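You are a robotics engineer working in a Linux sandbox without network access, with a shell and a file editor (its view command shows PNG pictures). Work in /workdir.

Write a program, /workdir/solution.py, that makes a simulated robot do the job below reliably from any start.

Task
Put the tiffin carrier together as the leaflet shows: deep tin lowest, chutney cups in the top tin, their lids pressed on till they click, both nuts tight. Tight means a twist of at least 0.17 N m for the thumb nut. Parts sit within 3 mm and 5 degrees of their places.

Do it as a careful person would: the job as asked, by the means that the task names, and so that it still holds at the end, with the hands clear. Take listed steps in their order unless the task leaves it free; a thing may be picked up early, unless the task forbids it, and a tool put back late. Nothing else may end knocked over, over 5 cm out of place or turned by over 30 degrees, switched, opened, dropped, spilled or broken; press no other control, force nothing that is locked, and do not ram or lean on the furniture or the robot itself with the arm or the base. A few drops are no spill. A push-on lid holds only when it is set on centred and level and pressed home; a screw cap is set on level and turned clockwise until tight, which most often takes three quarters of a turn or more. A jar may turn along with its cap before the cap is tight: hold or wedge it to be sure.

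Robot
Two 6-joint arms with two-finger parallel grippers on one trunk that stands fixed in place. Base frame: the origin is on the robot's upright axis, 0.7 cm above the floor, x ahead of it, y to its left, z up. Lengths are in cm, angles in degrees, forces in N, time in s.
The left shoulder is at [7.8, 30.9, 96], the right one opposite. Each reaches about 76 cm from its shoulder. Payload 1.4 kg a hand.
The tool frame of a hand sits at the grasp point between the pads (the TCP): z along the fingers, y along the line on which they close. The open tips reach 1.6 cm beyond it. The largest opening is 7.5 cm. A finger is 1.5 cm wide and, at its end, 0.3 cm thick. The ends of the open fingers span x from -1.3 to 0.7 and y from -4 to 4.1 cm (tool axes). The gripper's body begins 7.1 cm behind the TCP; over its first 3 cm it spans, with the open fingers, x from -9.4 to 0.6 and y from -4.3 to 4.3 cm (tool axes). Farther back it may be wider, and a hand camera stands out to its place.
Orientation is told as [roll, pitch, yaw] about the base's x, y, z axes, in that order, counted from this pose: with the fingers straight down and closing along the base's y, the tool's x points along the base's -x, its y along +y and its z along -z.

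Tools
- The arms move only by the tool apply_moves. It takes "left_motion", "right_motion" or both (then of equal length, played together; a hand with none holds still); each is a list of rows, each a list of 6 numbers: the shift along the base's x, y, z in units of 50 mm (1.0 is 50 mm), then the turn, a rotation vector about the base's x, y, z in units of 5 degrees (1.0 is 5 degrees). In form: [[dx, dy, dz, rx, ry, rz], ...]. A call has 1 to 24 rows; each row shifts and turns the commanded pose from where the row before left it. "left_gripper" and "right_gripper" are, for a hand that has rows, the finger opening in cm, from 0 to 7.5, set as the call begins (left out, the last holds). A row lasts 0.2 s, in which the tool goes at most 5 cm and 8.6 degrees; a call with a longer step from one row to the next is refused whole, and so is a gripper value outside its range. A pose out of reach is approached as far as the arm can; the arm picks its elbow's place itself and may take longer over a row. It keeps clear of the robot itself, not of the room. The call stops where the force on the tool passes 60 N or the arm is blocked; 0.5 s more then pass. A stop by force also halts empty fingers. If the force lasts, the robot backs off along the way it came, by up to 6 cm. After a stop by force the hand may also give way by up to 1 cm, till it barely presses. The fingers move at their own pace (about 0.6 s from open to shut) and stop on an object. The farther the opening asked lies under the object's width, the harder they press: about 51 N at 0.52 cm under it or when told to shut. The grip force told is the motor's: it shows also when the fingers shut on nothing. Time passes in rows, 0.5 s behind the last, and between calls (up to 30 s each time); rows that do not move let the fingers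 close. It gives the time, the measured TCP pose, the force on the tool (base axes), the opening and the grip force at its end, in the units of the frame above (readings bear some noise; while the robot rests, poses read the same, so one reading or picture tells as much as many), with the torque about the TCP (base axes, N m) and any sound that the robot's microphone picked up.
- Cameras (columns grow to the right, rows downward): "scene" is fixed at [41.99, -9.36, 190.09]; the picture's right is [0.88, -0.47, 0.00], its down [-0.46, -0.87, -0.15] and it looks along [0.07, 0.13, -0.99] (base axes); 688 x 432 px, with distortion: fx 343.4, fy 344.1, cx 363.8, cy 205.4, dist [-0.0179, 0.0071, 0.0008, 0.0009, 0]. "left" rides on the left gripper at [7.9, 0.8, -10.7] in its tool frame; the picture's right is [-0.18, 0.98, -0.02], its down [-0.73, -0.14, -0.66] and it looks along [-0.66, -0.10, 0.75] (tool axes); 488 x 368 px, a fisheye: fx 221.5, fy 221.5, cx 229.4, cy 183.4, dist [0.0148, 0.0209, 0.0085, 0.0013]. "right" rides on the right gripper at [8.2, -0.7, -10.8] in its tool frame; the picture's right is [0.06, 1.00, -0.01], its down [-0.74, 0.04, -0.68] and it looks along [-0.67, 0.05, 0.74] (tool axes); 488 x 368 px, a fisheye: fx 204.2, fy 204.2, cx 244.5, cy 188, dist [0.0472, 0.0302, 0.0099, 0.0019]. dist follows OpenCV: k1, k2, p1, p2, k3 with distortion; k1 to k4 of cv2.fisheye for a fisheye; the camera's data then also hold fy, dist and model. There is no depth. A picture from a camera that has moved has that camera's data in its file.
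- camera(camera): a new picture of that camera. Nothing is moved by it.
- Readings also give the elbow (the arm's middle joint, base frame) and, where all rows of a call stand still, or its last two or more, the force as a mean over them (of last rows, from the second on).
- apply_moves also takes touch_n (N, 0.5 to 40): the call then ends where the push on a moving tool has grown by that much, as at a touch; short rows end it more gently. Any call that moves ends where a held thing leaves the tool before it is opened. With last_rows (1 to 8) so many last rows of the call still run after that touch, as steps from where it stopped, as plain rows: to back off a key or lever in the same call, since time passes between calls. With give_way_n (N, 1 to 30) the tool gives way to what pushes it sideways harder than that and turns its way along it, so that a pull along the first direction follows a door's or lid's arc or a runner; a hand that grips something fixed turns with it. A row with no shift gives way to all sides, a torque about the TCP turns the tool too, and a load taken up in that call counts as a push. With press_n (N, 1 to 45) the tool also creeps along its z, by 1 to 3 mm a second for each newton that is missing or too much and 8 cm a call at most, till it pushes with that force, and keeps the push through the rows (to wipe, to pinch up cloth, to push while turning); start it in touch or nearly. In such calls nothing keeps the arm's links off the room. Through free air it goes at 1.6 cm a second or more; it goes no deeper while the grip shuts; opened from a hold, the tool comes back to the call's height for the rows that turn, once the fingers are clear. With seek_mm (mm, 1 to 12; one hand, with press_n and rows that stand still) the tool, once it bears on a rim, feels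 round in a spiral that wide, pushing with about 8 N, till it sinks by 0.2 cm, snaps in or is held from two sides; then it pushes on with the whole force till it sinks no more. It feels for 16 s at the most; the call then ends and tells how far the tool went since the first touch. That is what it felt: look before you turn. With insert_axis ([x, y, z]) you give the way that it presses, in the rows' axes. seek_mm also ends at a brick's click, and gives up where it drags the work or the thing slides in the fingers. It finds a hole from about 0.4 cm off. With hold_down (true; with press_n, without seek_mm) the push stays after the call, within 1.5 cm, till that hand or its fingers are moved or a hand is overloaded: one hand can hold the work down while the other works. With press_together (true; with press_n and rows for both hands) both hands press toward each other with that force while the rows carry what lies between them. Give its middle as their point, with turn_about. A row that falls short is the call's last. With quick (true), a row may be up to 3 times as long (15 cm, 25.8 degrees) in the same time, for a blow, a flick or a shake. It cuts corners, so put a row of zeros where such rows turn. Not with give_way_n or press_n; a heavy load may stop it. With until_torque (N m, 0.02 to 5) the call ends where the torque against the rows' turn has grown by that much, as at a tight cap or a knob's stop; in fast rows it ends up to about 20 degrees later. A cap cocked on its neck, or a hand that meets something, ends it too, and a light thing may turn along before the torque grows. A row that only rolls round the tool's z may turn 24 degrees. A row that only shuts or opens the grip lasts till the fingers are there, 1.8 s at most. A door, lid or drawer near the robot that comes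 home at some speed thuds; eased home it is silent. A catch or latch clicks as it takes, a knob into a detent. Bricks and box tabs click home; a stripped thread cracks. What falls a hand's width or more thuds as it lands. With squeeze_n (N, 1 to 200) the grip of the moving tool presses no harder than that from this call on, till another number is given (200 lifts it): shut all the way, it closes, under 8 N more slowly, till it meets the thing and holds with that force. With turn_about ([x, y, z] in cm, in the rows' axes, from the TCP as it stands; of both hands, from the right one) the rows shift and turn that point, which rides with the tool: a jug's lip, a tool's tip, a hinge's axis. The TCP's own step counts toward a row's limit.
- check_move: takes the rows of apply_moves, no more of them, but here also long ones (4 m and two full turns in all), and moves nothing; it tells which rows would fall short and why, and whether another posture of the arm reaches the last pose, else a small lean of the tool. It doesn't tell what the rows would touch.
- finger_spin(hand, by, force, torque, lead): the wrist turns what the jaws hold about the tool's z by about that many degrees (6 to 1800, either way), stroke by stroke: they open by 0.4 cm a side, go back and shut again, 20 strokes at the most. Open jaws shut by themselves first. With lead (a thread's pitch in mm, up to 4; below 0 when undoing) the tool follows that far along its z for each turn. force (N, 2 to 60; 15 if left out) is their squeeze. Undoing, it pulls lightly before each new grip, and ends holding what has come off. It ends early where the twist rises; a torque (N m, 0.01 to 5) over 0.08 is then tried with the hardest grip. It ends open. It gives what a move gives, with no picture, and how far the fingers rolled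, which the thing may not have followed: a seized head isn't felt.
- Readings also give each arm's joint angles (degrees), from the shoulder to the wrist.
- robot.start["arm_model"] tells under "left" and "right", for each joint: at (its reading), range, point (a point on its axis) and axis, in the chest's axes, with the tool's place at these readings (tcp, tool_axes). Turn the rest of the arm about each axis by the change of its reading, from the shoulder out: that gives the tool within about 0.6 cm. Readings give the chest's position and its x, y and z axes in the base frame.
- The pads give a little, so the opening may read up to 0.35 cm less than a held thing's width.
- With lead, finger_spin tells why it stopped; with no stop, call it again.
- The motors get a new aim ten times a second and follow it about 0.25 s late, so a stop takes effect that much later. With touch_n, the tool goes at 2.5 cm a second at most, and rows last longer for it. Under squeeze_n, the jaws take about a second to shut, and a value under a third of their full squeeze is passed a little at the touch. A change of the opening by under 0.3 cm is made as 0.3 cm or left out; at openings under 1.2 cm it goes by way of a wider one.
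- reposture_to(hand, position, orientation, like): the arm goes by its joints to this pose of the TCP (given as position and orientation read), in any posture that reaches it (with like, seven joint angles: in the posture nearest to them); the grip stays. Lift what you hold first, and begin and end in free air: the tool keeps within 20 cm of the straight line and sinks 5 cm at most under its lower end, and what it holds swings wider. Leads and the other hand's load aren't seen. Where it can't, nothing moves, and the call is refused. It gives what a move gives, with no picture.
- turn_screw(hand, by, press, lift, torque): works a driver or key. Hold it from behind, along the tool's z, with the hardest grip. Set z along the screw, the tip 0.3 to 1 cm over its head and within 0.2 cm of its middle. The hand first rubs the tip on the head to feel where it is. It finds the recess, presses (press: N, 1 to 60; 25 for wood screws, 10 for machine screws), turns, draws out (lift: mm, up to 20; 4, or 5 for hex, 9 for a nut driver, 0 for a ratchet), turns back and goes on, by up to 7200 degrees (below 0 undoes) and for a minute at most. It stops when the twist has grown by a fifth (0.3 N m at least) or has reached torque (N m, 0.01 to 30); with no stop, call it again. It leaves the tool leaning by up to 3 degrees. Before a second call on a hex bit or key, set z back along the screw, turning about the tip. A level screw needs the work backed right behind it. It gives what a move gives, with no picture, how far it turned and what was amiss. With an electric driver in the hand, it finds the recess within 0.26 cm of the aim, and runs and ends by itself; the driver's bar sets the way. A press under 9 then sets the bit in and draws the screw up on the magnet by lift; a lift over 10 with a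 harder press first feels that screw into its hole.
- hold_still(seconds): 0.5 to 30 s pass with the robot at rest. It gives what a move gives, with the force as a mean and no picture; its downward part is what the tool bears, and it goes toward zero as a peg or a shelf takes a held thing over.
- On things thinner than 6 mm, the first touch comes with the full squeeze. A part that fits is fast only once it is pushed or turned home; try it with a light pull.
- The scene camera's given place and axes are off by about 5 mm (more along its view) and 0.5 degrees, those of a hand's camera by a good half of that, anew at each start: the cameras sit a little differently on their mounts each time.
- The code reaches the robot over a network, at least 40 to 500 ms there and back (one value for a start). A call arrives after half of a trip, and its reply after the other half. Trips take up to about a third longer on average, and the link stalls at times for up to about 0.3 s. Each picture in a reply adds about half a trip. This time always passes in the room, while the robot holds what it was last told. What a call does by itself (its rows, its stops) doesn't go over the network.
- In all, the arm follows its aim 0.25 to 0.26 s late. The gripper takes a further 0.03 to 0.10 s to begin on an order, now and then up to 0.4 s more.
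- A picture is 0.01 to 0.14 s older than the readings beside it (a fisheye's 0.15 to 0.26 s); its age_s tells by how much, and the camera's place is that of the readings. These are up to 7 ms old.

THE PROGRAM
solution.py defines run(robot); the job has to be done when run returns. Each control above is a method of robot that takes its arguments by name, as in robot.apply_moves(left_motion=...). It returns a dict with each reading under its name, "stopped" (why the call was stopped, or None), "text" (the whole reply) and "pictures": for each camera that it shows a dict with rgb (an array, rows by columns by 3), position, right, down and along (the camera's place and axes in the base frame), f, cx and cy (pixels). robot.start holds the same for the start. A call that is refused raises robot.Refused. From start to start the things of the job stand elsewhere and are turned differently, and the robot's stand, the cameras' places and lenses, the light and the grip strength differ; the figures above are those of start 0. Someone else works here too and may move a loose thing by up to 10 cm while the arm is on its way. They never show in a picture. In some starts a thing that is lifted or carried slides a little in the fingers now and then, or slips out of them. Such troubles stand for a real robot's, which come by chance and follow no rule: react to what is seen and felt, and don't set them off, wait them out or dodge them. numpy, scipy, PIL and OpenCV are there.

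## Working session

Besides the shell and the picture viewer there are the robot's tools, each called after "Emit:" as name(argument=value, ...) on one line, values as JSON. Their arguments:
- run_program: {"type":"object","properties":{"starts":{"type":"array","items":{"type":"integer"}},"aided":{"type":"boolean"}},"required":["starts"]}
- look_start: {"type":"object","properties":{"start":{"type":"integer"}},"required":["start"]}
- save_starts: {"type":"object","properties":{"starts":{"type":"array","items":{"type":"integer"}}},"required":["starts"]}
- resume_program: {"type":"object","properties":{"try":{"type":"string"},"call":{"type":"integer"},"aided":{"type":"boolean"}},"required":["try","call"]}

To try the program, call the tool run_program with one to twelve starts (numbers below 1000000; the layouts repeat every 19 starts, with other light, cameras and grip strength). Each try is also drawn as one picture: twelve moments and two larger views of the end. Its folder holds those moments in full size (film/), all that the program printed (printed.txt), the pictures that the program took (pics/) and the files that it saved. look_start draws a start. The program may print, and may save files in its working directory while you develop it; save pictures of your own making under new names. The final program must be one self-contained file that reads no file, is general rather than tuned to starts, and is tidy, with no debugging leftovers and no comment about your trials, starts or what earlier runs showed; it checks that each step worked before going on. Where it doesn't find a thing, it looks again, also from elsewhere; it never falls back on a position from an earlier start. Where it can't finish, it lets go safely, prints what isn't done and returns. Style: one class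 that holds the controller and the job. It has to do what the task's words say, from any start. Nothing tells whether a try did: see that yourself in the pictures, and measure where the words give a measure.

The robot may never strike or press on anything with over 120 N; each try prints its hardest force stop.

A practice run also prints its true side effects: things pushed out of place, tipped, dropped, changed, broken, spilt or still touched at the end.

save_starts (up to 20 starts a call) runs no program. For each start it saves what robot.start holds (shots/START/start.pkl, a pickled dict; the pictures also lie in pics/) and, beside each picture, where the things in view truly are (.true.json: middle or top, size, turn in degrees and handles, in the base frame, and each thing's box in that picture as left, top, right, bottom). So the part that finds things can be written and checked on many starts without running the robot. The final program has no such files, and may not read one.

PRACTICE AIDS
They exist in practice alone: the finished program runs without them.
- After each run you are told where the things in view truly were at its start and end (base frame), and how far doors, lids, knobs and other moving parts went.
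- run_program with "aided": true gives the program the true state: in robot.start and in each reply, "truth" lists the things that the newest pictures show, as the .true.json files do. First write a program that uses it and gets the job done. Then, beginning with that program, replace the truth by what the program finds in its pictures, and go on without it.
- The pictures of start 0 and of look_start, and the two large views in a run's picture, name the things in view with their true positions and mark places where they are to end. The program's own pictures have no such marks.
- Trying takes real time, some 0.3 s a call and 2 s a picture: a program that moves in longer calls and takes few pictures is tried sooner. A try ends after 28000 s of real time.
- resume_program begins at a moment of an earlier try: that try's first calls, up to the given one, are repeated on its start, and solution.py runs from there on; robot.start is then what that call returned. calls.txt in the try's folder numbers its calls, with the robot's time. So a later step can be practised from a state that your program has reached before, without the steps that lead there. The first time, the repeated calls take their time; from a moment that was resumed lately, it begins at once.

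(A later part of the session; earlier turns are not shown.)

```bash
cd /workdir; cat src/c_vision.py src/d_estimate.py
```

```text
# ---------------------------------------------------------------- pictures

def open_view(picture):
    """A picture with its lens, and the maps that the outline fits work on."""
    rgb = np.asarray(picture['rgb'])
    view = Record(rgb=rgb, fisheye=picture.get('model') == 'fisheye', dist=picture['dist'],
                  focal=np.array([picture['f'], picture['fy']]), centre=np.array([picture['cx'], picture['cy']]),
                  smooth=cv2.GaussianBlur(rgb.astype(np.float32), (0, 0), 0.7))
    axes = np.array([picture['right'], picture['down'], picture['along']]).T
    view.given = pose(picture['position'], Rotation.from_matrix(axes).as_matrix())
    unlit = cv2.morphologyEx((rgb.max(2) < 6).astype(np.uint8), cv2.MORPH_OPEN, np.ones((5, 5)))
    glare = cv2.erode((rgb.min(2) > 240).astype(np.uint8), np.ones((7, 7)))
    view.lit = cv2.dilate(unlit, np.ones((7, 7))) + glare == 0
    view.lit[:3] = view.lit[-3:] = view.lit[:, :3] = view.lit[:, -3:] = False
    across, down = (cv2.Sobel(view.smooth, cv2.CV_32F, *order) / 8 for order in ((1, 0), (0, 1)))
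    slopes = np.stack([norm(across * math.cos(a) + down * math.sin(a)) for a in np.arange(8) * math.pi / 8])
    slopes = slopes / (slopes.max(0) + 6)
    view.slopes = np.stack([cv2.GaussianBlur(layer, (0, 0), 1.0) for layer in slopes ** 3 - np.mean(slopes ** 3, 0)])
    return view


def project(view, points):
    """Pixels of points given in the camera's axes."""
    k = view.dist
    if view.fisheye:
        radius = np.hypot(points[..., 0], points[..., 1]) + 1e-9
        angle = np.arctan2(radius, points[..., 2]).clip(0, 1.6)
        square = angle ** 2
        scale = angle * (1 + square * (k[0] + square * (k[1] + square * (k[2] + square * k[3])))) / radius
        return points[..., :2] * scale[..., None] * view.focal + view.centre
    x, y = (np.clip(points[..., axis] / np.maximum(points[..., 2], 1e-3), -3, 3) for axis in (0, 1))
    square = x * x + y * y
    scale = 1 + square * (k[0] + square * (k[1] + square * k[4]))
    return np.stack([x * scale + 2 * k[2] * x * y + k[3] * (square + 2 * x * x),
                     y * scale + 2 * k[3] * x * y + k[2] * (square + 2 * y * y)], -1) * view.focal + view.centre


def lookup(layer, pixels):
    index = np.rint(pixels).astype(int)
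    return layer[index[..., 1].clip(0, layer.shape[0] - 1), index[..., 0].clip(0, layer.shape[1] - 1)]


def sample(image, pixels):
    pixels = pixels.astype(np.float32)
    return cv2.remap(image, pixels[..., 0], pixels[..., 1], cv2.INTER_LINEAR, borderMode=cv2.BORDER_REPLICATE)


def cover(view, mask, points):
    """Marks the hull of these points, given in the camera's axes."""
    points = points[points[:, 2] > -0.1 * norm(points)]
    if len(points) > 2:
        cv2.fillConvexPoly(mask, cv2.convexHull(np.rint(project(view, points)).astype(np.int32)), 1)


def bundle(edges):
    """Edges as arrays over all their points. The ends are the points out at the rods, which tell a part's yaw."""
    points, tangents, signs, trust = zip(*edges)
    curves = np.repeat(np.arange(len(edges)), [len(curve) for curve in points])
    points = np.vstack(points)
    return Record(points=points, tangents=np.vstack(tangents), curves=curves, signs=np.array(signs)[curves],
                  trust=np.array(trust)[curves], ends=norm(points[:, :2]) > 6.05)


def subset(edges, keep):
    return Record(**{name: values[keep] for name, values in vars(edges).items()})


def trace(view, frame, scale, edges):
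    """Pixels and normals of an outline, and how the pixels move with the part's twist and size."""
    points = carry(frame, scale * edges.points)
    pixels = project(view, points)
    by_shift = np.stack([project(view, points + 0.01 * axis) - pixels for axis in frame[:3, :3].T], -1) / 0.01
    lever = edges.points[:, None]
    motion = np.concatenate([by_shift, np.cross(scale * lever, by_shift), np.sum(by_shift * lever, -1)[..., None]], -1)
    return pixels, unit(np.einsum('nij,nj->ni', by_shift, edges.tangents))[:, ::-1] * [1, -1], motion


def nearest_edges(view, pixels, normals, signs, reach):
    """For each outline point, how far along its normal the picture has an edge, and how clear that is."""
    steps = np.arange(-reach - 1, reach + 1.01, 0.5)
    across = pixels[:, None] + steps[:, None] * normals[:, None]
    along = normals[:, None, ::-1] * [1, -1]
    before, middle, after = (sample(view.smooth, across + side * along) for side in (-1, 0, 1))
    profile = (before + middle + after) / 3
    rise = (profile[:, 3:-1] - profile[:, 1:-3]) / 1.7
    slope = norm(rise) * np.where(rise.sum(-1) * signs[:, None] >= 0, 1, 0.35)
    peaks = np.zeros_like(slope)
    peaks[:, 1:-1] = slope[:, 1:-1] * (slope[:, 1:-1] >= slope[:, :-2]) * (slope[:, 1:-1] > slope[:, 2:])
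    peaks *= peaks > 0.55 * norm(after - before)[:, 2:-2]
    steps = steps[2:-2]
    best = np.argmax(np.sqrt(peaks) * np.exp(-(steps / reach) ** 2), 1).clip(1, len(steps) - 2)
    rows = np.arange(len(best))
    left, top, right = (slope[rows, best + side] for side in (-1, 0, 1))
    offset = steps[best] + 0.5 * np.clip(0.5 * (left - right) / np.minimum(left - 2 * top + right, -1e-6), -1, 1)
    return offset, np.clip((peaks[rows, best] - 3) / 9, 0, 1) * lookup(view.clear, pixels)


def search(view, pixels, normals, motion, weights, prior):
    """The change of pose and size, among those the prior allows, that puts an outline on the most edges."""
    values, vectors = np.linalg.eigh(prior)
    root = vectors * np.sqrt(values.clip(0))
    some = np.searchsorted(np.cumsum(weights), np.linspace(0.004, 0.996, min(len(pixels), 120)) * weights.sum())
    pixels, motion = pixels[some], motion[some] @ root
    layers = np.rint(np.arctan2(normals[some, 1], normals[some, 0]) / (math.pi / 8)).astype(int) % 8
    sizes, axes = np.linalg.eigh(np.einsum('nij,nik->jk', motion, motion) / len(some))
    sizes = np.sqrt(sizes.clip(1e-9))
    if sizes.max() < 1.2:
        return np.zeros(len(prior))
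    random, guesses = np.random.default_rng(0), np.zeros((1, len(prior)))
    spread = 1.3 * (sizes > 0.5)
    for count, width in ((int(np.clip(40 * sizes[-1] * sizes[-2], 1000, 8000)), 2.0), (2000, 1.0), (1000, 0.5), (500, 0)):
        guesses = np.resize(guesses, (count, len(prior))) + spread * random.normal(size=(count, len(prior))) @ axes.T
        moved = np.rint(pixels + (guesses @ motion.reshape(-1, len(prior)).T).reshape(count, -1, 2)).astype(int)
        x, y = moved[..., 0].clip(0, view.lit.shape[1] - 1), moved[..., 1].clip(0, view.lit.shape[0] - 1)
        score = np.mean(view.slopes[layers, y, x] * view.clear[y, x], 1) - 0.002 * np.sum(guesses ** 2, 1)
        guesses = guesses[np.argsort(-score)[:count // 100]]
        spread = np.minimum(0.5, width / sizes) * (sizes > 0.5)
    return root @ guesses[0]


def fit(view, frame, scale, visible, prior):
    """Fits an outline to the picture. `visible` gives the edges to be seen at a pose; `prior` is the
    covariance of the part's twist against the camera and of its size. Returns the change found, the
    picture's information on it, and the share of the outline that the picture bears out."""
    edges = visible(frame)
    if len(edges.points) < 12:
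        return None
    change = search(view, *trace(view, frame, scale, edges), edges.trust * (1 + 2 * edges.ends), prior)
    edges = visible(frame @ nudge(change))
    if len(edges.points) < 12:
        return None
    member = np.eye(edges.curves.max() + 1)[edges.curves]
    # A whole edge may seem displaced by glare or by an error of the model.
    slack = 0.3 ** 2 + (0.025 * view.focal[0] / norm(frame[:3, 3])) ** 2
    used = np.ones(len(member))
    for reach in (3.5, 2.5, 2.0, 2.0):
        pixels, normals, motion = trace(view, frame @ nudge(change), scale + change[6], edges)
        offset, clarity = nearest_edges(view, pixels, normals, edges.signs, reach)
        slope = np.einsum('ni,nij->nj', normals, motion)
        target, miss = offset + slope @ change, offset
        for width in np.linspace(reach, reach / 3, 4):
            weight = used * clarity / (1 + (miss / width) ** 2) ** 2 / 0.6 ** 2
            weighted = slope.T * weight
            shared, total = weighted @ member, weight @ member + 1 / slack
            information = weighted @ slope - shared / total @ shared.T
            evidence = weighted @ target - shared / total @ (weight * target @ member)
            change = prior @ np.linalg.solve(np.eye(7) + information @ prior, evidence)
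            miss = target - slope @ change
            miss -= 0.5 * member @ (weight * miss @ member / total)
        agreement = clarity * np.exp(-0.5 * (miss / 0.8) ** 2)
        if reach == 2.0:
            used = (agreement @ member / (member.sum(0) + 1) > 0.22)[edges.curves]
            used &= ~edges.ends | (agreement @ edges.ends > 0.35 * edges.ends.sum())
    weights = edges.trust * (1 + edges.ends)
    return Record(change=change, information=information, evidence=evidence, weight=weights.sum(),
                  share=agreement @ weights / weights.sum(), pixels=pixels, agreement=agreement, edges=edges,
                  surprise=change @ np.linalg.solve(np.eye(7) + information @ prior, evidence))


def spreads(across, up, lean, yaw):
    """Standard deviations of a twist, from cm and degrees."""
    return np.array([across, across, up, lean * DEG, lean * DEG, yaw * DEG])


DRIFT = spreads(0.05, 0.05, 0.12, 0.1)
# How far a part may have moved since it was last seen, from little to much.
SLID = [spreads(0.03, 0, 0, 0.2), spreads(0.3, 0, 0, 2.5), spreads(1.2, 0, 0, 8)]
STIRRED = [spreads(0.03, 0.03, 0.3, 0.2), spreads(0.2, 0.2, 2, 2), spreads(0.6, 0.6, 7, 6)]

STIFFNESS = np.array([80, 80, 80, 20, 10, 10])  # of the joints, in N m a radian
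WORK_LEVEL = 74.0  # where the search for the table top begins
BOARD = 0.8  # thickness of the boards on the table
CELL = 0.5
GRID = np.stack(np.meshgrid(np.arange(22, 90, CELL), np.arange(-66, 62, CELL), 0, indexing='ij'), -1)[:, :, 0]


class Trouble(Exception):
    """A step went wrong."""


class TiffinAssembler:
    """The robot's controller, its knowledge of the table, and the job."""

    def __init__(self, robot):
        self.robot = robot
        self.mean, self.covariance = np.zeros(0), np.zeros((0, 0))
        self.size = self.unknowns([0.03])
        self.scene_error = self.unknowns(spreads(0.5, 0.8, 0.5, 0.5))
        self.left, self.right = self.arms = [self.make_arm(name, robot.start) for name in ('left', 'right')]
        self.parts = []
        self.frame = None
        self.rested = True
        self.table = WORK_LEVEL
        self.wood = np.zeros(GRID.shape[:2])

    def make_arm(self, name, start):
        model, chest = start['arm_model'][name], np.array(start['chest position'])
        turning = [0, 1, 3, 4, 5, 6]
        arm = Record(name=name, kind='arm', turning=turning, load=None, opening=start[name + '_width'],
                     at=np.array(model['at'])[turning], limits=np.array(model['range'])[turning],
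                     points=np.array(model['point'])[turning] + chest, axes=unit(np.array(model['axis'])[turning]),
                     tool_at=pose(model['tcp'] + chest, Rotation.from_matrix(np.transpose(model['tool_axes'])).as_matrix()),
                     joint_error=self.unknowns(ERROR_SPREADS), foot_error=self.unknowns(spreads(0.9, 0.4, 0.5, 0.5)),
                     tool_error=self.unknowns(spreads(0.1, 0.1, 0.25, 0.25)), drift=self.unknowns(DRIFT),
                     mount_error=self.unknowns(spreads(0.2, 0.25, 0.3, 0.3)))
        measure_links(arm)
        arm.angles = arm.at
        self.read_arm(arm, start)
        arm.aim = arm.reading
        arm.mount = inverse(arm.reading) @ open_view(start['pictures'][name]).given
        arm.surfaces = {}
        return arm

    def other(self, arm):
        return self.right if arm is self.left else self.left

    # ------------------------------------------------------------ the estimate

    def unknowns(self, deviations):
        known = len(self.mean)
        ids = known + np.arange(len(deviations))
        self.mean = np.pad(self.mean, (0, len(ids)))
        self.covariance = np.pad(self.covariance, (0, len(ids)))
        self.covariance[ids, ids] = np.square(deviations)
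        return ids

    @property
    def scale(self):
        return 1 + self.mean[self.size[0]]

    def true_tool(self, arm, angles, reading):
        """Where the tool truly is at these readings, and how its twist depends on the unknowns."""
        nominal, points, axes = forward(arm, angles)
        terms = error_terms(angles, nominal, points, axes)
        bent = forward(arm, angles + terms @ self.mean[arm.joint_error])[0]
        foot = pose(arm.shoulder)
        tool = (foot @ nudge(self.mean[arm.foot_error]) @ inverse(foot) @ bent @ inverse(nominal) @ reading
                @ nudge(self.mean[arm.tool_error] + self.mean[arm.drift]))
        slope = np.zeros((6, len(self.mean)))
        slope[:, arm.joint_error] = np.vstack([np.cross(points, axes).T, axes.T]) @ terms * DEG
        slope[:, arm.foot_error] = adjoint(foot)
        slope[:, arm.tool_error] = slope[:, arm.drift] = adjoint(tool)
        return tool, slope

    def locate(self, thing):
        """The pose of an arm's tool or of a part, and how its twist depends on the unknowns."""
        if thing is None:
            return np.eye(4), np.zeros((6, len(self.mean)))
        if thing.kind == 'arm':
            return self.true_tool(thing, thing.angles, thing.reading)
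        frame, slope = self.locate(thing.parent)
        frame = frame @ thing.local
        slope[:, thing.ids] = adjoint(frame)
        return frame, slope

    def where(self, thing):
        if thing is None or thing.kind == 'arm':
            return self.locate(thing)[0]
        return self.where(thing.parent) @ thing.local

    def locate_camera(self, view):
        if view.arm is None:
            frame, slope, ids = view.given, np.zeros((6, len(self.mean))), self.scene_error
        else:
            frame, slope = self.true_tool(view.arm, view.angles, view.reading)
            frame, ids = frame @ view.arm.mount, view.arm.mount_error
        frame = frame @ nudge(self.mean[ids])
        slope[:, ids] = adjoint(frame)
        return frame, slope

    def doubt(self, part, against=None):
        """The covariance of a part's twist, in its own axes, against another thing."""
        frame, slope = self.locate(part)
        slope = adjoint(inverse(frame)) @ (slope - self.locate(against)[1])
        return slope @ self.covariance @ slope.T

    def add_part(self, kind, frame, deviations):
        part = Record(key=len(self.mean), kind=kind, parent=None, local=frame, ids=self.unknowns(deviations))
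        self.parts.append(part)
        return part

    def put(self, part, parent, local, deviations):
        """Forgets what was known of a part's pose and starts from this one."""
        part.parent, part.local = parent, local
        self.covariance[part.ids] = 0
        self.covariance[:, part.ids] = 0
        self.loosen(part, deviations)

    def loosen(self, part, deviations):
        self.covariance[part.ids, part.ids] += np.square(deviations)

    def attach(self, part, parent):
        """From now on the part rides with this parent."""
        (frame, slope), (holder, holder_slope) = self.locate(part), self.locate(parent)
        change = np.eye(len(self.mean))
        change[part.ids] = adjoint(inverse(frame)) @ (slope - holder_slope)
        self.covariance = change @ self.covariance @ change.T
        part.parent, part.local = parent, inverse(holder) @ frame

    def snapshot(self):
        return self.mean.copy(), self.covariance.copy(), [part.local for part in self.parts]

    def restore(self, snapshot):
        self.mean, self.covariance = snapshot[0].copy(), snapshot[1].copy()
        for part, local in zip(self.parts, snapshot[2]):
            part.local = local

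    def absorb(self, slope, noise, information, evidence):
        """Takes in evidence on the quantities slope @ unknowns + noise."""
        link = self.covariance @ slope.T
        gain = link @ np.linalg.inv(np.eye(len(slope)) + information @ (slope @ link + noise))
        self.mean = self.mean + gain @ evidence
        covariance = self.covariance - gain @ information @ link.T
        self.covariance = (covariance + covariance.T) / 2
        for part in self.parts:
            part.local = part.local @ nudge(self.mean[part.ids])
            self.mean[part.ids] = 0

    def assume(self, part, against, wanted, deviations):
        """Takes in that a part has this pose against another thing, within the deviations."""
        (frame, slope), (holder, holder_slope) = self.locate(part), self.locate(against)
        off = inverse(frame) @ holder @ wanted
        information = np.diag(1 / np.square(deviations))
        self.absorb(adjoint(inverse(frame)) @ (slope - holder_slope), 0, information,
                    information @ np.r_[off[:3, 3], turn_vector(off[:3, :3])])

    # ------------------------------------------------------------ looking

    def take_picture(self, arm=None):
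        """A picture from an arm's camera or from the scene camera, with the robot's own depth in it."""
        if not self.rested:
            self.send(self.left, [], rest=1)
        name = arm.name if arm else 'scene'
        view = open_view(self.robot.camera(camera=name)['pictures'][name])
        view.arm = arm
        if arm:
            arm.reading = view.given @ inverse(arm.mount)
            view.angles, view.reading = arm.angles, arm.reading
        self.mask_robot(view)
        return view

    def mask_robot(self, view):
        to_camera = inverse(self.locate_camera(view)[0])
        view.depth = np.full(view.lit.shape, np.inf)
        for arm in self.arms:
            blocks = [carry(self.where(arm), block_surface(block, 2.0)) for block in hand_blocks(arm.width, arm.mount)]
            if arm is view.arm:
                blocks = blocks[:-2]
            else:
                joints = forward(arm, arm.angles)[1]
                corners = 4.2 * np.array(list(itertools.product((1, -1), repeat=3)))
                blocks += [np.vstack([joints[a] + corners, joints[b] + corners]) for a, b in ((1, 2), (2, 3), (3, 4))]
            for block in blocks:
                points, mask = carry(to_camera, block), np.zeros(view.lit.shape, np.uint8)
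                cover(view, mask, points)
                mask = cv2.dilate(mask, np.ones((5, 5))) > 0
                view.depth[mask] = np.minimum(view.depth[mask], norm(points).min())

    def fit_fingers(self, view):
        """Finds how the camera sits on the hand."""
        (tool, slope), (camera, camera_slope) = self.locate(view.arm), self.locate_camera(view)
        frame = inverse(camera) @ tool
        slope = np.vstack([adjoint(inverse(tool)) @ (slope - camera_slope), np.zeros(len(self.mean))])
        edges = bundle(finger_outline(view.arm.width, inverse(frame)[:3, 3]))
        noise = np.diag(np.r_[spreads(0.04, 0.04, 0.1, 0.1), 0] ** 2)
        view.clear = view.lit
        found = fit(view, frame, 1.0, lambda _: edges, slope @ self.covariance @ slope.T + noise)
        if found.share > 0.45:
            self.absorb(slope, noise, found.information, found.evidence)

    def visible_edges(self, view, camera, kind, frame, others):
        """The edges of a part at this pose in the camera's axes that nothing hides."""
        eye = inverse(frame)[:3, 3] / self.scale
        edges = bundle(outline(kind, eye, np.clip(3 * norm(eye) / view.focal[0], 0.15, 0.6)))
        edges = subset(edges, lookup(view.clear, project(view, carry(frame, self.scale * edges.points))))
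        keep = ~hidden(edges.points, eye, SOLIDS[kind])
        for other, place in others:
            to_other = inverse(place) @ camera
            if norm(to_other[:3, 3]) < norm(frame[:3, 3]) + 20:
                keep &= ~hidden(carry(to_other @ frame, self.scale * edges.points) / self.scale,
                                to_other[:3, 3] / self.scale, SOLIDS[other.kind])
        return subset(edges, keep)

    def match(self, view, part):
        """Fits a part's outline in a picture, without changing the estimate."""
        (frame, slope), (camera, camera_slope) = self.locate(part), self.locate_camera(view)
        slope = np.vstack([adjoint(inverse(frame)) @ (slope - camera_slope), np.eye(len(self.mean))[self.size]])
        frame = inverse(camera) @ frame
        distance = norm(frame[:3, 3])
        noise = np.diag(np.r_[spreads(0.001 * distance, 0.001 * distance, 0.1, 0.05), 0.003] ** 2)
        view.clear = view.lit & (view.depth > distance + 2)
        others = [(other, self.where(other)) for other in self.parts if other is not part]
        found = fit(view, frame, self.scale, lambda at: self.visible_edges(view, camera, part.kind, at, others),
                    slope @ self.covariance @ slope.T + noise)
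        if found:
            found.slope, found.noise = slope, noise
        return found

    def study(self, views, parts):
        """Improves the estimate by the parts' outlines. Tells what share of them the pictures bore out,
        and how much of them there was to be seen."""
        borne, weight = 0.0, 10.0
        for view in views:
            eye = self.locate_camera(view)[0][:3, 3]
            for part in sorted(parts, key=lambda part: norm(self.where(part)[:3, 3] - eye) / RADIUS[part.kind]):
                found = self.match(view, part)
                if found:
                    good = found.weight > 15 and found.share > 0.32 and found.surprise < 30
                    if good:
                        self.absorb(found.slope, found.noise, found.information, found.evidence)
                    borne += found.weight * found.share * (1.0 if good else 0.7)
                    weight += found.weight
        return borne / weight, weight - 10

    def follow(self, part, views, slacks):
        """Finds a part that may have moved, with all that rides on it. The least of the slacks that explains
        the pictures counts. Returns whether it was found, or None if it is out of sight."""
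        family = [each for each in self.parts if part in (each, each.parent)]
        before = best = self.snapshot()
        best_share = 0.0
        for slack in slacks:
            self.restore(before)
            self.loosen(part, slack)
            share, weight = self.study(views, family)
            if weight < 20 and slack is slacks[0]:
                return None
            if share > max(0.26, 1.1 * best_share + 3 / (weight + 1)):
                best, best_share = self.snapshot(), share
            if share > 0.72:
                break
        self.restore(best)
        return best_share > 0

    def look(self, arms, but=None):
        """Pictures from the arms' cameras, tied in by the parts that lie on the table."""
        views = [self.take_picture(arm) for arm in arms]
        self.study(views, [part for part in self.parts if part.parent is None and part not in (self.frame, but)])
        return views
```

```bash
cd /workdir; cat src/e_motion.py src/f_grasp.py src/g_survey.py src/h_handle.py
```

```text
    # ------------------------------------------------------------ moving

    def read_arm(self, arm, reply):
        angles = np.array(reply[arm.name + '_joint angles'])[arm.turning]
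        # What the arm's error model leaves out changes as the arm moves.
        kept = math.exp(-norm(angles - arm.angles) / 40)
        self.mean[arm.drift] *= kept
        self.covariance[arm.drift] *= kept
        self.covariance[:, arm.drift] *= kept
        self.covariance[arm.drift, arm.drift] += (1 - kept ** 2) * DRIFT ** 2
        rotation = Rotation.from_euler('xyz', reply[arm.name + '_orientation'], degrees=True).as_matrix()
        arm.angles, arm.reading = angles, pose(reply[arm.name + '_position'], rotation @ FINGERS_DOWN)
        arm.width, arm.grip = reply[arm.name + '_width'], reply[arm.name + '_grip_force']
        arm.force, arm.moment = np.array(reply[arm.name + '_ft_force']), np.array(reply[arm.name + '_moment'])

    def reading_for(self, arm, tool):
        """What the arm reads when its tool truly has this pose."""
        reading = tool
        for _ in range(2):
            reading = reading @ inverse(self.true_tool(arm, joint_angles(arm, reading)[0], reading)[0]) @ tool
        return reading

    def spare(self, arm, tool):
        """How many degrees the tightest joint has to spare at this true pose of the tool."""
        foot = pose(arm.shoulder)
        angles, stretch = joint_angles(arm, foot @ nudge(-self.mean[arm.foot_error]) @ inverse(foot) @ tool)
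        angles = angles - self.mean[arm.joint_error[:6]]
        return min(stretch, np.min(angles - arm.limits[:, 0]), np.min(arm.limits[:, 1] - angles))

    def send(self, arm, aims, pace=4.5, rest=0, **options):
        """Leads the commanded pose through the aims, by at most `pace` cm a row, and rests some rows."""
        rows = []
        for aim in aims:
            step = gap(arm.aim, aim)
            count = max(1, math.ceil(max(norm(step[:3]) / pace, norm(step[3:]) / DEG / min(8, 4 * pace))))
            rows += [list(np.r_[step[:3], step[3:] / DEG] / 5 / count)] * count
            arm.aim = aim
        self.rested = not aims and not options
        rows += [[0.0] * 6] * rest
        for first in range(0, len(rows), 24):
            reply = self.robot.apply_moves(**{arm.name + '_motion': rows[first:first + 24]}, **options)
            for each in self.arms:
                self.read_arm(each, reply)
            if reply['stopped'] or 'out of reach' in reply['text']:
                arm.aim = arm.reading
                raise Trouble(f'the {arm.name} arm was stopped: {reply["stopped"] or "out of reach"}')
        return reply

    def set_fingers(self, arm, opening, squeeze=200):
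        arm.opening = opening
        self.send(arm, [], rest=1, squeeze_n=squeeze, **{arm.name + '_gripper': opening})

    def surface(self, arm, width, spacing=0.5):
        key = round(width, 1), spacing
        if key not in arm.surfaces:
            blocks = hand_blocks(key[0], arm.mount)
            arm.surfaces[key] = np.vstack([block_surface(block, spacing * (1 if k < 6 else 1.8))
                                           for k, block in enumerate(blocks)])
        return arm.surfaces[key]

    def obstacles(self, ignore=()):
        return [obstacle(self.where(part), self.scale * SOLIDS[part.kind]) for part in self.parts if part not in ignore]

    def surroundings(self, arm):
        """All that a moving arm has to keep clear of: the parts, the table and the other arm."""
        other = self.other(arm)
        elbow, wrist = forward(other, other.angles)[1][2:4]
        along = unit(wrist - elbow)
        forearm = pose(elbow, turn(unit(np.cross(UP, along)) * math.acos(along[2])))
        return self.obstacles([arm.load]) + [
            obstacle(np.eye(4), np.array([(0, 0, 0, 200, self.table - 9, self.table + BOARD)])),
            obstacle(self.where(other), hand_tubes(other.width, other.mount)),
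            obstacle(forearm, np.array([(0, 0, 0, 5.0, -4, other.lower)]))]

    def ground(self, points):
        """The height of the table or of a board under each point."""
        cells = (points[..., :2] - GRID[0, 0, :2]) / CELL
        return self.table + BOARD * (lookup(self.wood, cells[..., ::-1]) > 0)

    def clearance(self, points, obstacles, enough=3.0):
        """How far the points keep from the obstacles, as far as that is less than enough."""
        low, high = points.min(0), points.max(0)
        for to_part, tubes, centre, radius in obstacles:
            if norm(centre - centre.clip(low, high)) < radius + enough:
                near = points[norm(points - centre) < radius + enough]
                if len(near):
                    enough = min(enough, distance_to(carry(to_part, near), tubes).min())
        return enough

    def body(self, arm, spacing=0.5):
        """Points on the hand and on what it holds, in the tool's axes."""
        points = self.surface(arm, max(arm.width, arm.opening), spacing)
        if arm.load:
            points = np.vstack([points, carry(arm.load.local, self.scale * skin(SOLIDS[arm.load.kind]))])
        return points

    def within_reach(self, arm, tool):
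        """The pose, drawn in toward the shoulder as far as the arm needs."""
        for _ in range(40):
            if self.spare(arm, tool) > 2.5:
                return tool
            tool = shifted(tool, 0.5 * unit((arm.foot - tool[:3, 3]) * [1, 1, 0]))
        return None

    def route(self, arm, target, height):
        """Poses that rise to a height, poses that swing over by the joints, and poses that sink to the target."""
        start = self.where(arm)
        rise, sink = ([end] + [self.within_reach(arm, shifted(end, (z - end[2, 3]) * UP))
                               for z in np.arange(height, end[2, 3] + 0.1, -1.5)[::-1]] for end in (start, target))
        if any(step is None for step in rise + sink):
            return None
        first, last = rise[-1], sink[-1]
        ends = [joint_angles(arm, end)[0] for end in (first, last)]
        swing = []
        count = 2 + int(max(norm(gap(first, last)[:3]) / 1.5, np.abs(ends[1] - ends[0]).max() / 3))
        for share in np.linspace(0, 1, count)[1:-1]:
            step = forward(arm, ends[0] + share * (ends[1] - ends[0]))[0]
            step[2, 3] = first[2, 3] + share * (last[2, 3] - first[2, 3])
            swing.append(self.within_reach(arm, step))
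        return None if any(step is None for step in swing) else (rise, [first] + swing + [last], sink[::-1])

    def travel(self, arm, target, margin=2.5):
        """Moves the hand and its load to the target on the lowest path that keeps clear of everything."""
        obstacles, points, start = self.surroundings(arm), self.body(arm, 0.8), self.where(arm)
        if norm(gap(start, target) * [1, 1, 1, 20, 20, 20]) < 1.5:
            return

        def clear(steps, needed):
            return all(self.clearance(carry(step, points), obstacles, needed) >= needed for step in steps)

        least = 0.6 * min(self.clearance(carry(end, points), obstacles) for end in (start, target))
        for height in np.arange(min(start[2, 3], target[2, 3]), self.table + 36, 1.5):
            legs = self.route(arm, target, height)
            if legs and clear(legs[1], margin) and clear(legs[0] + legs[2], least):
                path = [step for leg in legs if len(leg) > 1 for step in leg[2:-1:2] + 2 * leg[-1:]]
                path = path[:-1] or [target]
                self.send(arm, [self.reading_for(arm, step) for step in path])
                return
        raise Trouble(f'the {arm.name} arm finds no free path')

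    def glide(self, arm, target, pace=1.0, rest=0):
        """Moves straight to a pose nearby, keeping the command's present lead on the tool."""
        self.send(arm, [advanced(arm.aim, gap(self.where(arm), target))], pace, rest)

    def relax(self, arm):
        """Takes the strain off the arm."""
        self.send(arm, [arm.reading])

    def lower(self, arm, touch, depth, spots, within, guided=-0.2, way=UP):
        """Steps down to the pose where a touch may come and on by `depth`, or until the hand bears on something.
        It passes that pose only with the spots, given in the tool's axes, in line; below `guided` they
        are given some play. Returns the depth reached."""
        least_lag, waits = math.inf, 0
        for _ in range(90):
            tool = self.where(arm)
            height, lag = tool[2, 3] - touch[2, 3], arm.reading[2, 3] - arm.aim[2, 3]
            least_lag = min(least_lag, lag)
            if height < 0.05 - depth or lag > least_lag + 1.25:
                break
            in_line = shifted(touch, height * way)
            miss = norm((carry(tool, spots) - carry(in_line, spots))[:, :2]).max()
            step = 0.45 * gap(tool, in_line) * (lag < least_lag + 0.85) * max(0.0, 1 - 0.12 * (height < guided) / miss)
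            if step.any() and -0.1 < height and miss > within * (1 + waits / 8) + 0.1 * max(0, height - 0.5):
                waits += 1
            else:
                step[:3] -= way * np.clip(0.35 * height, 0.2, 0.9 if lag < least_lag + 0.7 else 0.3)
            self.send(arm, [advanced(arm.aim, step)])
        return -height

    def lead_for(self, arm, force, point):
        """How far the command has to lead the soft arm for it to exert this force at a point."""
        tool, points, axes = forward(arm, arm.angles)
        torques = np.sum(np.cross(point - points, force) * axes, 1) / 100
        return gap(tool, forward(arm, arm.angles + torques / STIFFNESS / DEG)[0])

    def park(self, arm):
        self.travel(arm, hand_pose([22, -50 * arm.mirror, 100], -40 * arm.mirror, 0))

    def watch(self, arm, spots, avoid=()):
        """Brings a free hand's camera close to the spots, clear of the other hand at the poses to avoid."""
        other, middle = self.other(arm), np.mean(spots, 0)
        screens = [obstacle(tool, hand_tubes(3, other.mount)) for tool in avoid]
        obstacles = self.surroundings(arm)
        self.set_fingers(arm, 7.5)
        points, own = self.body(arm, 1.2), hand_tubes(arm.width, arm.mount)[:-2]
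        radial, options = bearing(middle - arm.foot), []
        for around, aside, tilt, dip, distance in itertools.product(
                (-45, -20, 0, 20, 45), (-35, 0, 35), (0, 15, 30, 45), (25, 40, 55), (16, 19, 22, 26, 30, 35)):
            tool = hand_pose([0, 0, 0], radial + around + aside, tilt)
            eye = middle + distance * (math.sin(dip * DEG) * UP - math.cos(dip * DEG) * heading(radial + around))
            tool = shifted(tool, eye - carry(tool, arm.mount[:3, 3]))
            sights = unit(carry(inverse(tool @ arm.mount), spots))
            if sights[:, 2].min() > 0.5 and sights[:, 1].min() > -0.6:
                options.append((distance + 0.05 * abs(around) + 0.03 * abs(aside) + 0.1 * abs(dip - 40), eye, tool))
        best = None
        for cost, eye, tool in sorted(options, key=lambda option: option[0]):
            if best and cost > best[0]:
                break
            hand = carry(tool, points)
            if self.spare(arm, tool) > 5 and self.clearance(hand, obstacles) >= 3 and self.clearance(hand, screens, 6) >= 6:
                unseen = hidden(carry(inverse(tool), spots), arm.mount[:3, 3], own)
                for to_tool, tubes, _, _ in screens:
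                    unseen |= hidden(carry(to_tool, spots), carry(to_tool, eye), tubes)
                cost += 25 * unseen.mean()
                if best is None or cost < best[0]:
                    best = cost, tool
        if best is None:
            raise Trouble(f'the {arm.name} hand finds no place to look from')
        self.travel(arm, best[1])

    # ------------------------------------------------------------ grasping

    def grasps(self, kind):
        """The ways to hold a part: the tool's pose in the part's axes, and the opening to come with."""
        scale, top = self.scale, self.scale * HEIGHT[kind]

        def grasp(tip, azimuth, tilt, opening, lean=0.0):
            # A tilted finger reaches deepest with its near corner.
            lowest = np.array([min(FINGER_BACK, 0.1 + tilt / 45), 0, FINGERTIP[2]])
            tool = hand_pose(tip, azimuth, tilt, lean) @ pose(-lowest)
            return Record(tool=tool, opening=opening, cost=(tilt / 40) ** 2 + (lean / 30) ** 2)

        tilts = (0, 10, 18, 25, 31, 37, 43, 49, 54)
        if kind in TINS:
            return [grasp(5.72 * scale * heading(around) + (top - 1.9) * UP - (0.6 - tilt / 90) * heading(around + side),
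                          around + side, tilt, 2.0)
                    for around in range(0, 360, 10) if abs(wrapped(around, 180)) > 25
                    for side in (90, -90) for tilt in tilts]
        if kind == 'cup':
            return [grasp(1.87 * scale * heading(azimuth + side) + (top - 1.1) * UP, azimuth, tilt, 1.7)
                    for azimuth in range(0, 360, 15) for side in (90, -90) for tilt in tilts]
        if kind == 'frame':
            return [grasp(scale * np.array([x, 0, 12.5]) + 0.4 * heading(azimuth), azimuth, tilt, 3.5)
                    for x in (SPAN, -SPAN) for azimuth in (-110, -90, -70, 70, 90, 110) for tilt in tilts[3:]]
        if kind == 'handle':
            # The bar is square: it is held by two faces or by two edges, and turns in the fingers otherwise.
            return [grasp((HANDLE.bar_level * scale - math.cos(lean * DEG)) * UP + math.sin(lean * DEG) * heading(azimuth + 90),
                          azimuth, tilt, 4.0, lean)
                    for azimuth in (0, 180) for tilt in (-15,) + tilts[:-1] for lean in (-41, 0, 41)]
        depth, opening = {'tiffin lid': (1.3, 4.0), 'cup lid': (0.65, 5.4), 'nut': (0.9, 4.0)}[kind]
        return [grasp((top - depth) * UP, azimuth, tilt, opening) for azimuth in range(0, 360, 15) for tilt in tilts]

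    def ease(self, arm, tool, opening, obstacles, rise):
        """What it costs to bring the hand to a pose from `rise` above it; infinite if it cannot be done."""
        spare = min(self.spare(arm, tool), self.spare(arm, shifted(tool, rise * UP)))
        if spare < 3:
            return math.inf
        points = carry(tool, self.surface(arm, opening))
        room = self.clearance(points, obstacles, 1.5)
        low = points[points[:, 2] < self.table + BOARD]
        scrape = np.max(self.ground(low) - low[:, 2], initial=0)
        return math.inf if room < 0.25 else 4 / spare + 0.8 / room + 5 * max(0.0, scrape - 0.2)

    def choose_grasp(self, part, place, goals, rise):
        """The best arm, grasp and goal to take a part from a place straight to one of the goals, or None."""
        obstacles, best = self.obstacles([part]), None
        for arm in self.arms:
            known = {}

            def ease(tool, opening, rise):
                key = (rise, *np.round(tool[:3].ravel(), 2))
                if key not in known:
                    known[key] = self.ease(arm, tool, opening, obstacles, rise)
                return known[key]

            for grasp in sorted(self.grasps(part.kind), key=lambda grasp: grasp.cost):
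                if best and grasp.cost + 1.1 > best.cost:
                    break
                cost = grasp.cost + ease(place @ grasp.tool, grasp.opening, 5)
                for goal in goals if cost < math.inf else ():
                    total = cost + ease(goal @ grasp.tool, GRIPS[part.kind][0] + RELEASE, rise)
                    if total < (best.cost if best else math.inf):
                        best = Record(arm=arm, grasp=grasp, goal=goal, cost=total)
        return best

    # ------------------------------------------------------------ surveying

    def survey_views(self):
        """Pictures of the whole table, from above and from several places of each hand."""
        for arm in self.arms:
            self.set_fingers(arm, 7.5)
            self.park(arm)
        views = [self.take_picture()]
        for arm in self.arms:
            side = -arm.mirror
            for x, y, azimuth, tilt in ((36, 38, 10, 5), (54, 28, 0, 20), (50, 6, -25, 20), (38, 12, -15, 5)):
                self.travel(arm, hand_pose([x, side * y, self.table + 24], side * azimuth, tilt))
                views.append(self.take_picture(arm))
                self.fit_fingers(views[-1])
            self.park(arm)
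        return views

    def map_ground(self, views):
        """Tells the boards from the bare table by their colour: wood is redder, the table greener."""
        self.table = self.where(self.frame)[2, 3]
        votes, weights = np.zeros((2, *GRID.shape[:2]))
        for view in views:
            to_camera, covered = inverse(self.locate_camera(view)[0]), np.zeros(view.lit.shape, np.uint8)
            for part in self.parts:
                for piece in SOLIDS[part.kind]:
                    cover(view, covered, carry(to_camera @ self.where(part), 1.05 * self.scale * skin([piece])))
            points = carry(to_camera, GRID + (self.table + BOARD / 2) * UP)
            pixels = project(view, points)
            red, green, _ = np.moveaxis(sample(view.smooth, pixels), -1, 0)
            weight = lookup(view.lit & np.isinf(view.depth) & (covered == 0), pixels) * (points[..., 2] > 0)
            weight = weight * (view.focal[0] / norm(points)) ** 3
            votes += weight * np.clip(25 * (red - green) / (red + green + 20), -1, 1)
            weights += weight
        self.wood = votes / (weights + 1)

    # ------------------------------------------------------------ picking up and putting down

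    def rest_level(self, part):
        """Takes a part that seems nearly level to be so; one that leans on a board's edge leans more."""
        place = self.where(part)
        if slant(place) < (2.5 if RADIUS[part.kind] > 5 else 6):
            self.assume(part, None, level(place[:3, 3], bearing(place[:3, 0])), spreads(9, 9, 0.3, 90))

    def approach(self, part, goals, rise):
        """Brings a hand over a part and looks at it there, anew if it has been moved. Returns the plan."""
        for _ in range(4):
            self.rest_level(part)
            place = self.where(part)
            plan = self.choose_grasp(part, place, goals, rise)
            if plan is None:
                return None
            self.park(self.other(plan.arm))
            self.set_fingers(plan.arm, plan.grasp.opening)
            self.travel(plan.arm, shifted(place @ plan.grasp.tool, 6 * way_out(place @ plan.grasp.tool)))
            if not self.follow(part, self.look([plan.arm], but=part), SLID if part is self.frame else STIRRED):
                self.find_again(part)
            elif norm(gap(place, self.where(part)) * [1, 1, 1, 8, 8, 8]) < 1.2:
                return plan
        raise Trouble(f'the {part.kind} is not where it seemed to be')

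    def pick(self, part, plan):
        """Takes up the part under the hand, and finds how it sits in the fingers."""
        arm = plan.arm

        def sink(height, within):
            tool = self.where(part) @ plan.grasp.tool
            return self.lower(arm, shifted(tool, height * way_out(tool)), 0, [FINGERTIP], within, way=way_out(tool))

        sink(3, 0.5)
        self.follow(part, self.look([arm], but=part), SLID[:2] if part is self.frame else STIRRED[:2])
        self.rest_level(part)
        if sink(1.2, 0.25) < -0.45 or sink(0, 0.15) < -0.45:
            raise Trouble(f'the fingers do not get down around the {part.kind}')
        width, squeeze = GRIPS[part.kind]
        self.set_fingers(arm, 0, squeeze)
        if abs(arm.width - width * self.scale) > 0.25 + 0.1 * width:
            raise Trouble(f'the fingers missed the {part.kind}')
        part.home = self.where(part)
        self.attach(part, arm)
        arm.load = part
        self.glide(arm, shifted(self.where(arm), 4 * UP), rest=1)
        self.loosen(part, spreads(0.15, 0.1, 1.5, 2))
        self.follow(part, self.look([arm]), STIRRED)

    def check_load(self, arm, views):
        if self.follow(arm.load, views, STIRRED) is False:
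            raise Trouble(f'the {arm.load.kind} is not seen in the {arm.name} hand')

    def holding_pose(self, arm, place, above=0.0):
        """The tool's pose that puts the load at or above a place."""
        return shifted(place @ inverse(arm.load.local), above * UP)

    def choose_goal(self, arm, goals, rise):
        """The goal that suits the load best as it now sits in the fingers."""
        obstacles = self.obstacles([arm.load])
        costs = [self.ease(arm, self.holding_pose(arm, goal), arm.width + RELEASE, obstacles, rise) for goal in goals]
        return goals[np.argmin(costs)] if min(costs) < math.inf else None

    def release(self, arm, parent):
        """Lets go of the load where it rests, and draws the fingers up from it."""
        part = arm.load
        self.relax(arm)
        self.attach(part, parent)
        arm.load = None
        self.set_fingers(arm, max(1.3, arm.width + RELEASE))
        self.glide(arm, shifted(self.where(arm), 3.5 * way_out(self.where(arm))), 0.6, rest=1)
        self.loosen(part, spreads(0.12, 0.25, 1.5, 1))

    def set_down(self, arm, place):
        """Puts the load on the table or on a board."""
        part = arm.load
        self.travel(arm, self.holding_pose(arm, place, 4))
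        self.check_load(arm, self.look([arm]))
        self.lower(arm, self.holding_pose(arm, place), 1.5, [part.local[:3, 3]], 0.3)
        self.release(arm, None)
        self.follow(part, self.look([arm], but=part), STIRRED)
        self.rest_level(part)

    # ------------------------------------------------------------ fitting parts on

    def check_carrier(self, views):
        if not self.follow(self.frame, views, SLID):
            raise Trouble('the carrier is not where it was')

    def check_both(self, arm):
        """Looks at the load and at the carrier with both hands' cameras."""
        views = self.look([arm, self.other(arm)])
        self.check_load(arm, views)
        self.check_carrier(views)

    def seat_error(self, part, seat):
        """How far the part's worst point is from its seat on the carrier: sideways and upward."""
        marks = self.scale * MARKS[part.kind]
        errors = carry(inverse(self.where(self.frame)) @ self.where(part), marks) - carry(seat, marks)
        return norm(errors[:, :2]).max(), errors[:, 2].max()

    def insert(self, arm, seat, entry, hover, within):
        """Lowers the load to its seat on the carrier, through the opening that it meets `entry` above the seat.
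        Wherever it catches on the way it is lifted, looked at again and tried anew."""
        part = arm.load

        def above(height):
            return self.holding_pose(arm, self.where(self.frame) @ seat, height)

        def spots():
            return carry(part.local, self.scale * MARKS[part.kind])

        self.travel(arm, above(hover))
        self.watch(self.other(arm), carry(above(entry), spots()), [above(hover), above(entry), above(0)])
        self.check_both(arm)
        catch = entry
        for attempt in range(14):
            if catch == entry:
                self.lower(arm, above(entry + 1.1), 0, spots(), 0.2)
                self.check_both(arm)
            aside = 0.04 * math.sqrt(max(0, attempt - 1)) * heading(137.5 * attempt)
            if self.lower(arm, shifted(above(catch), aside), min(2.4, catch + 0.15), spots(), within) > 2.3:
                self.lower(arm, above(0), 0.15, spots(), 0.3, guided=entry)
            views = self.look(self.arms)
            self.check_carrier(views)
            self.follow(part, views, STIRRED if RADIUS[part.kind] > 5 else STIRRED[:2])
            across, up = self.seat_error(part, seat)
            if across < 0.3 and up < min(0.35, 0.6 * entry):
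                return
            catch = up if across < 0.3 and up < entry - 0.9 else entry
            self.glide(arm, shifted(self.where(arm), (catch + (2.4 if catch == entry else 1.7) - up) * UP), 0.5)
        raise Trouble(f'the {part.kind} does not go into its place')
```

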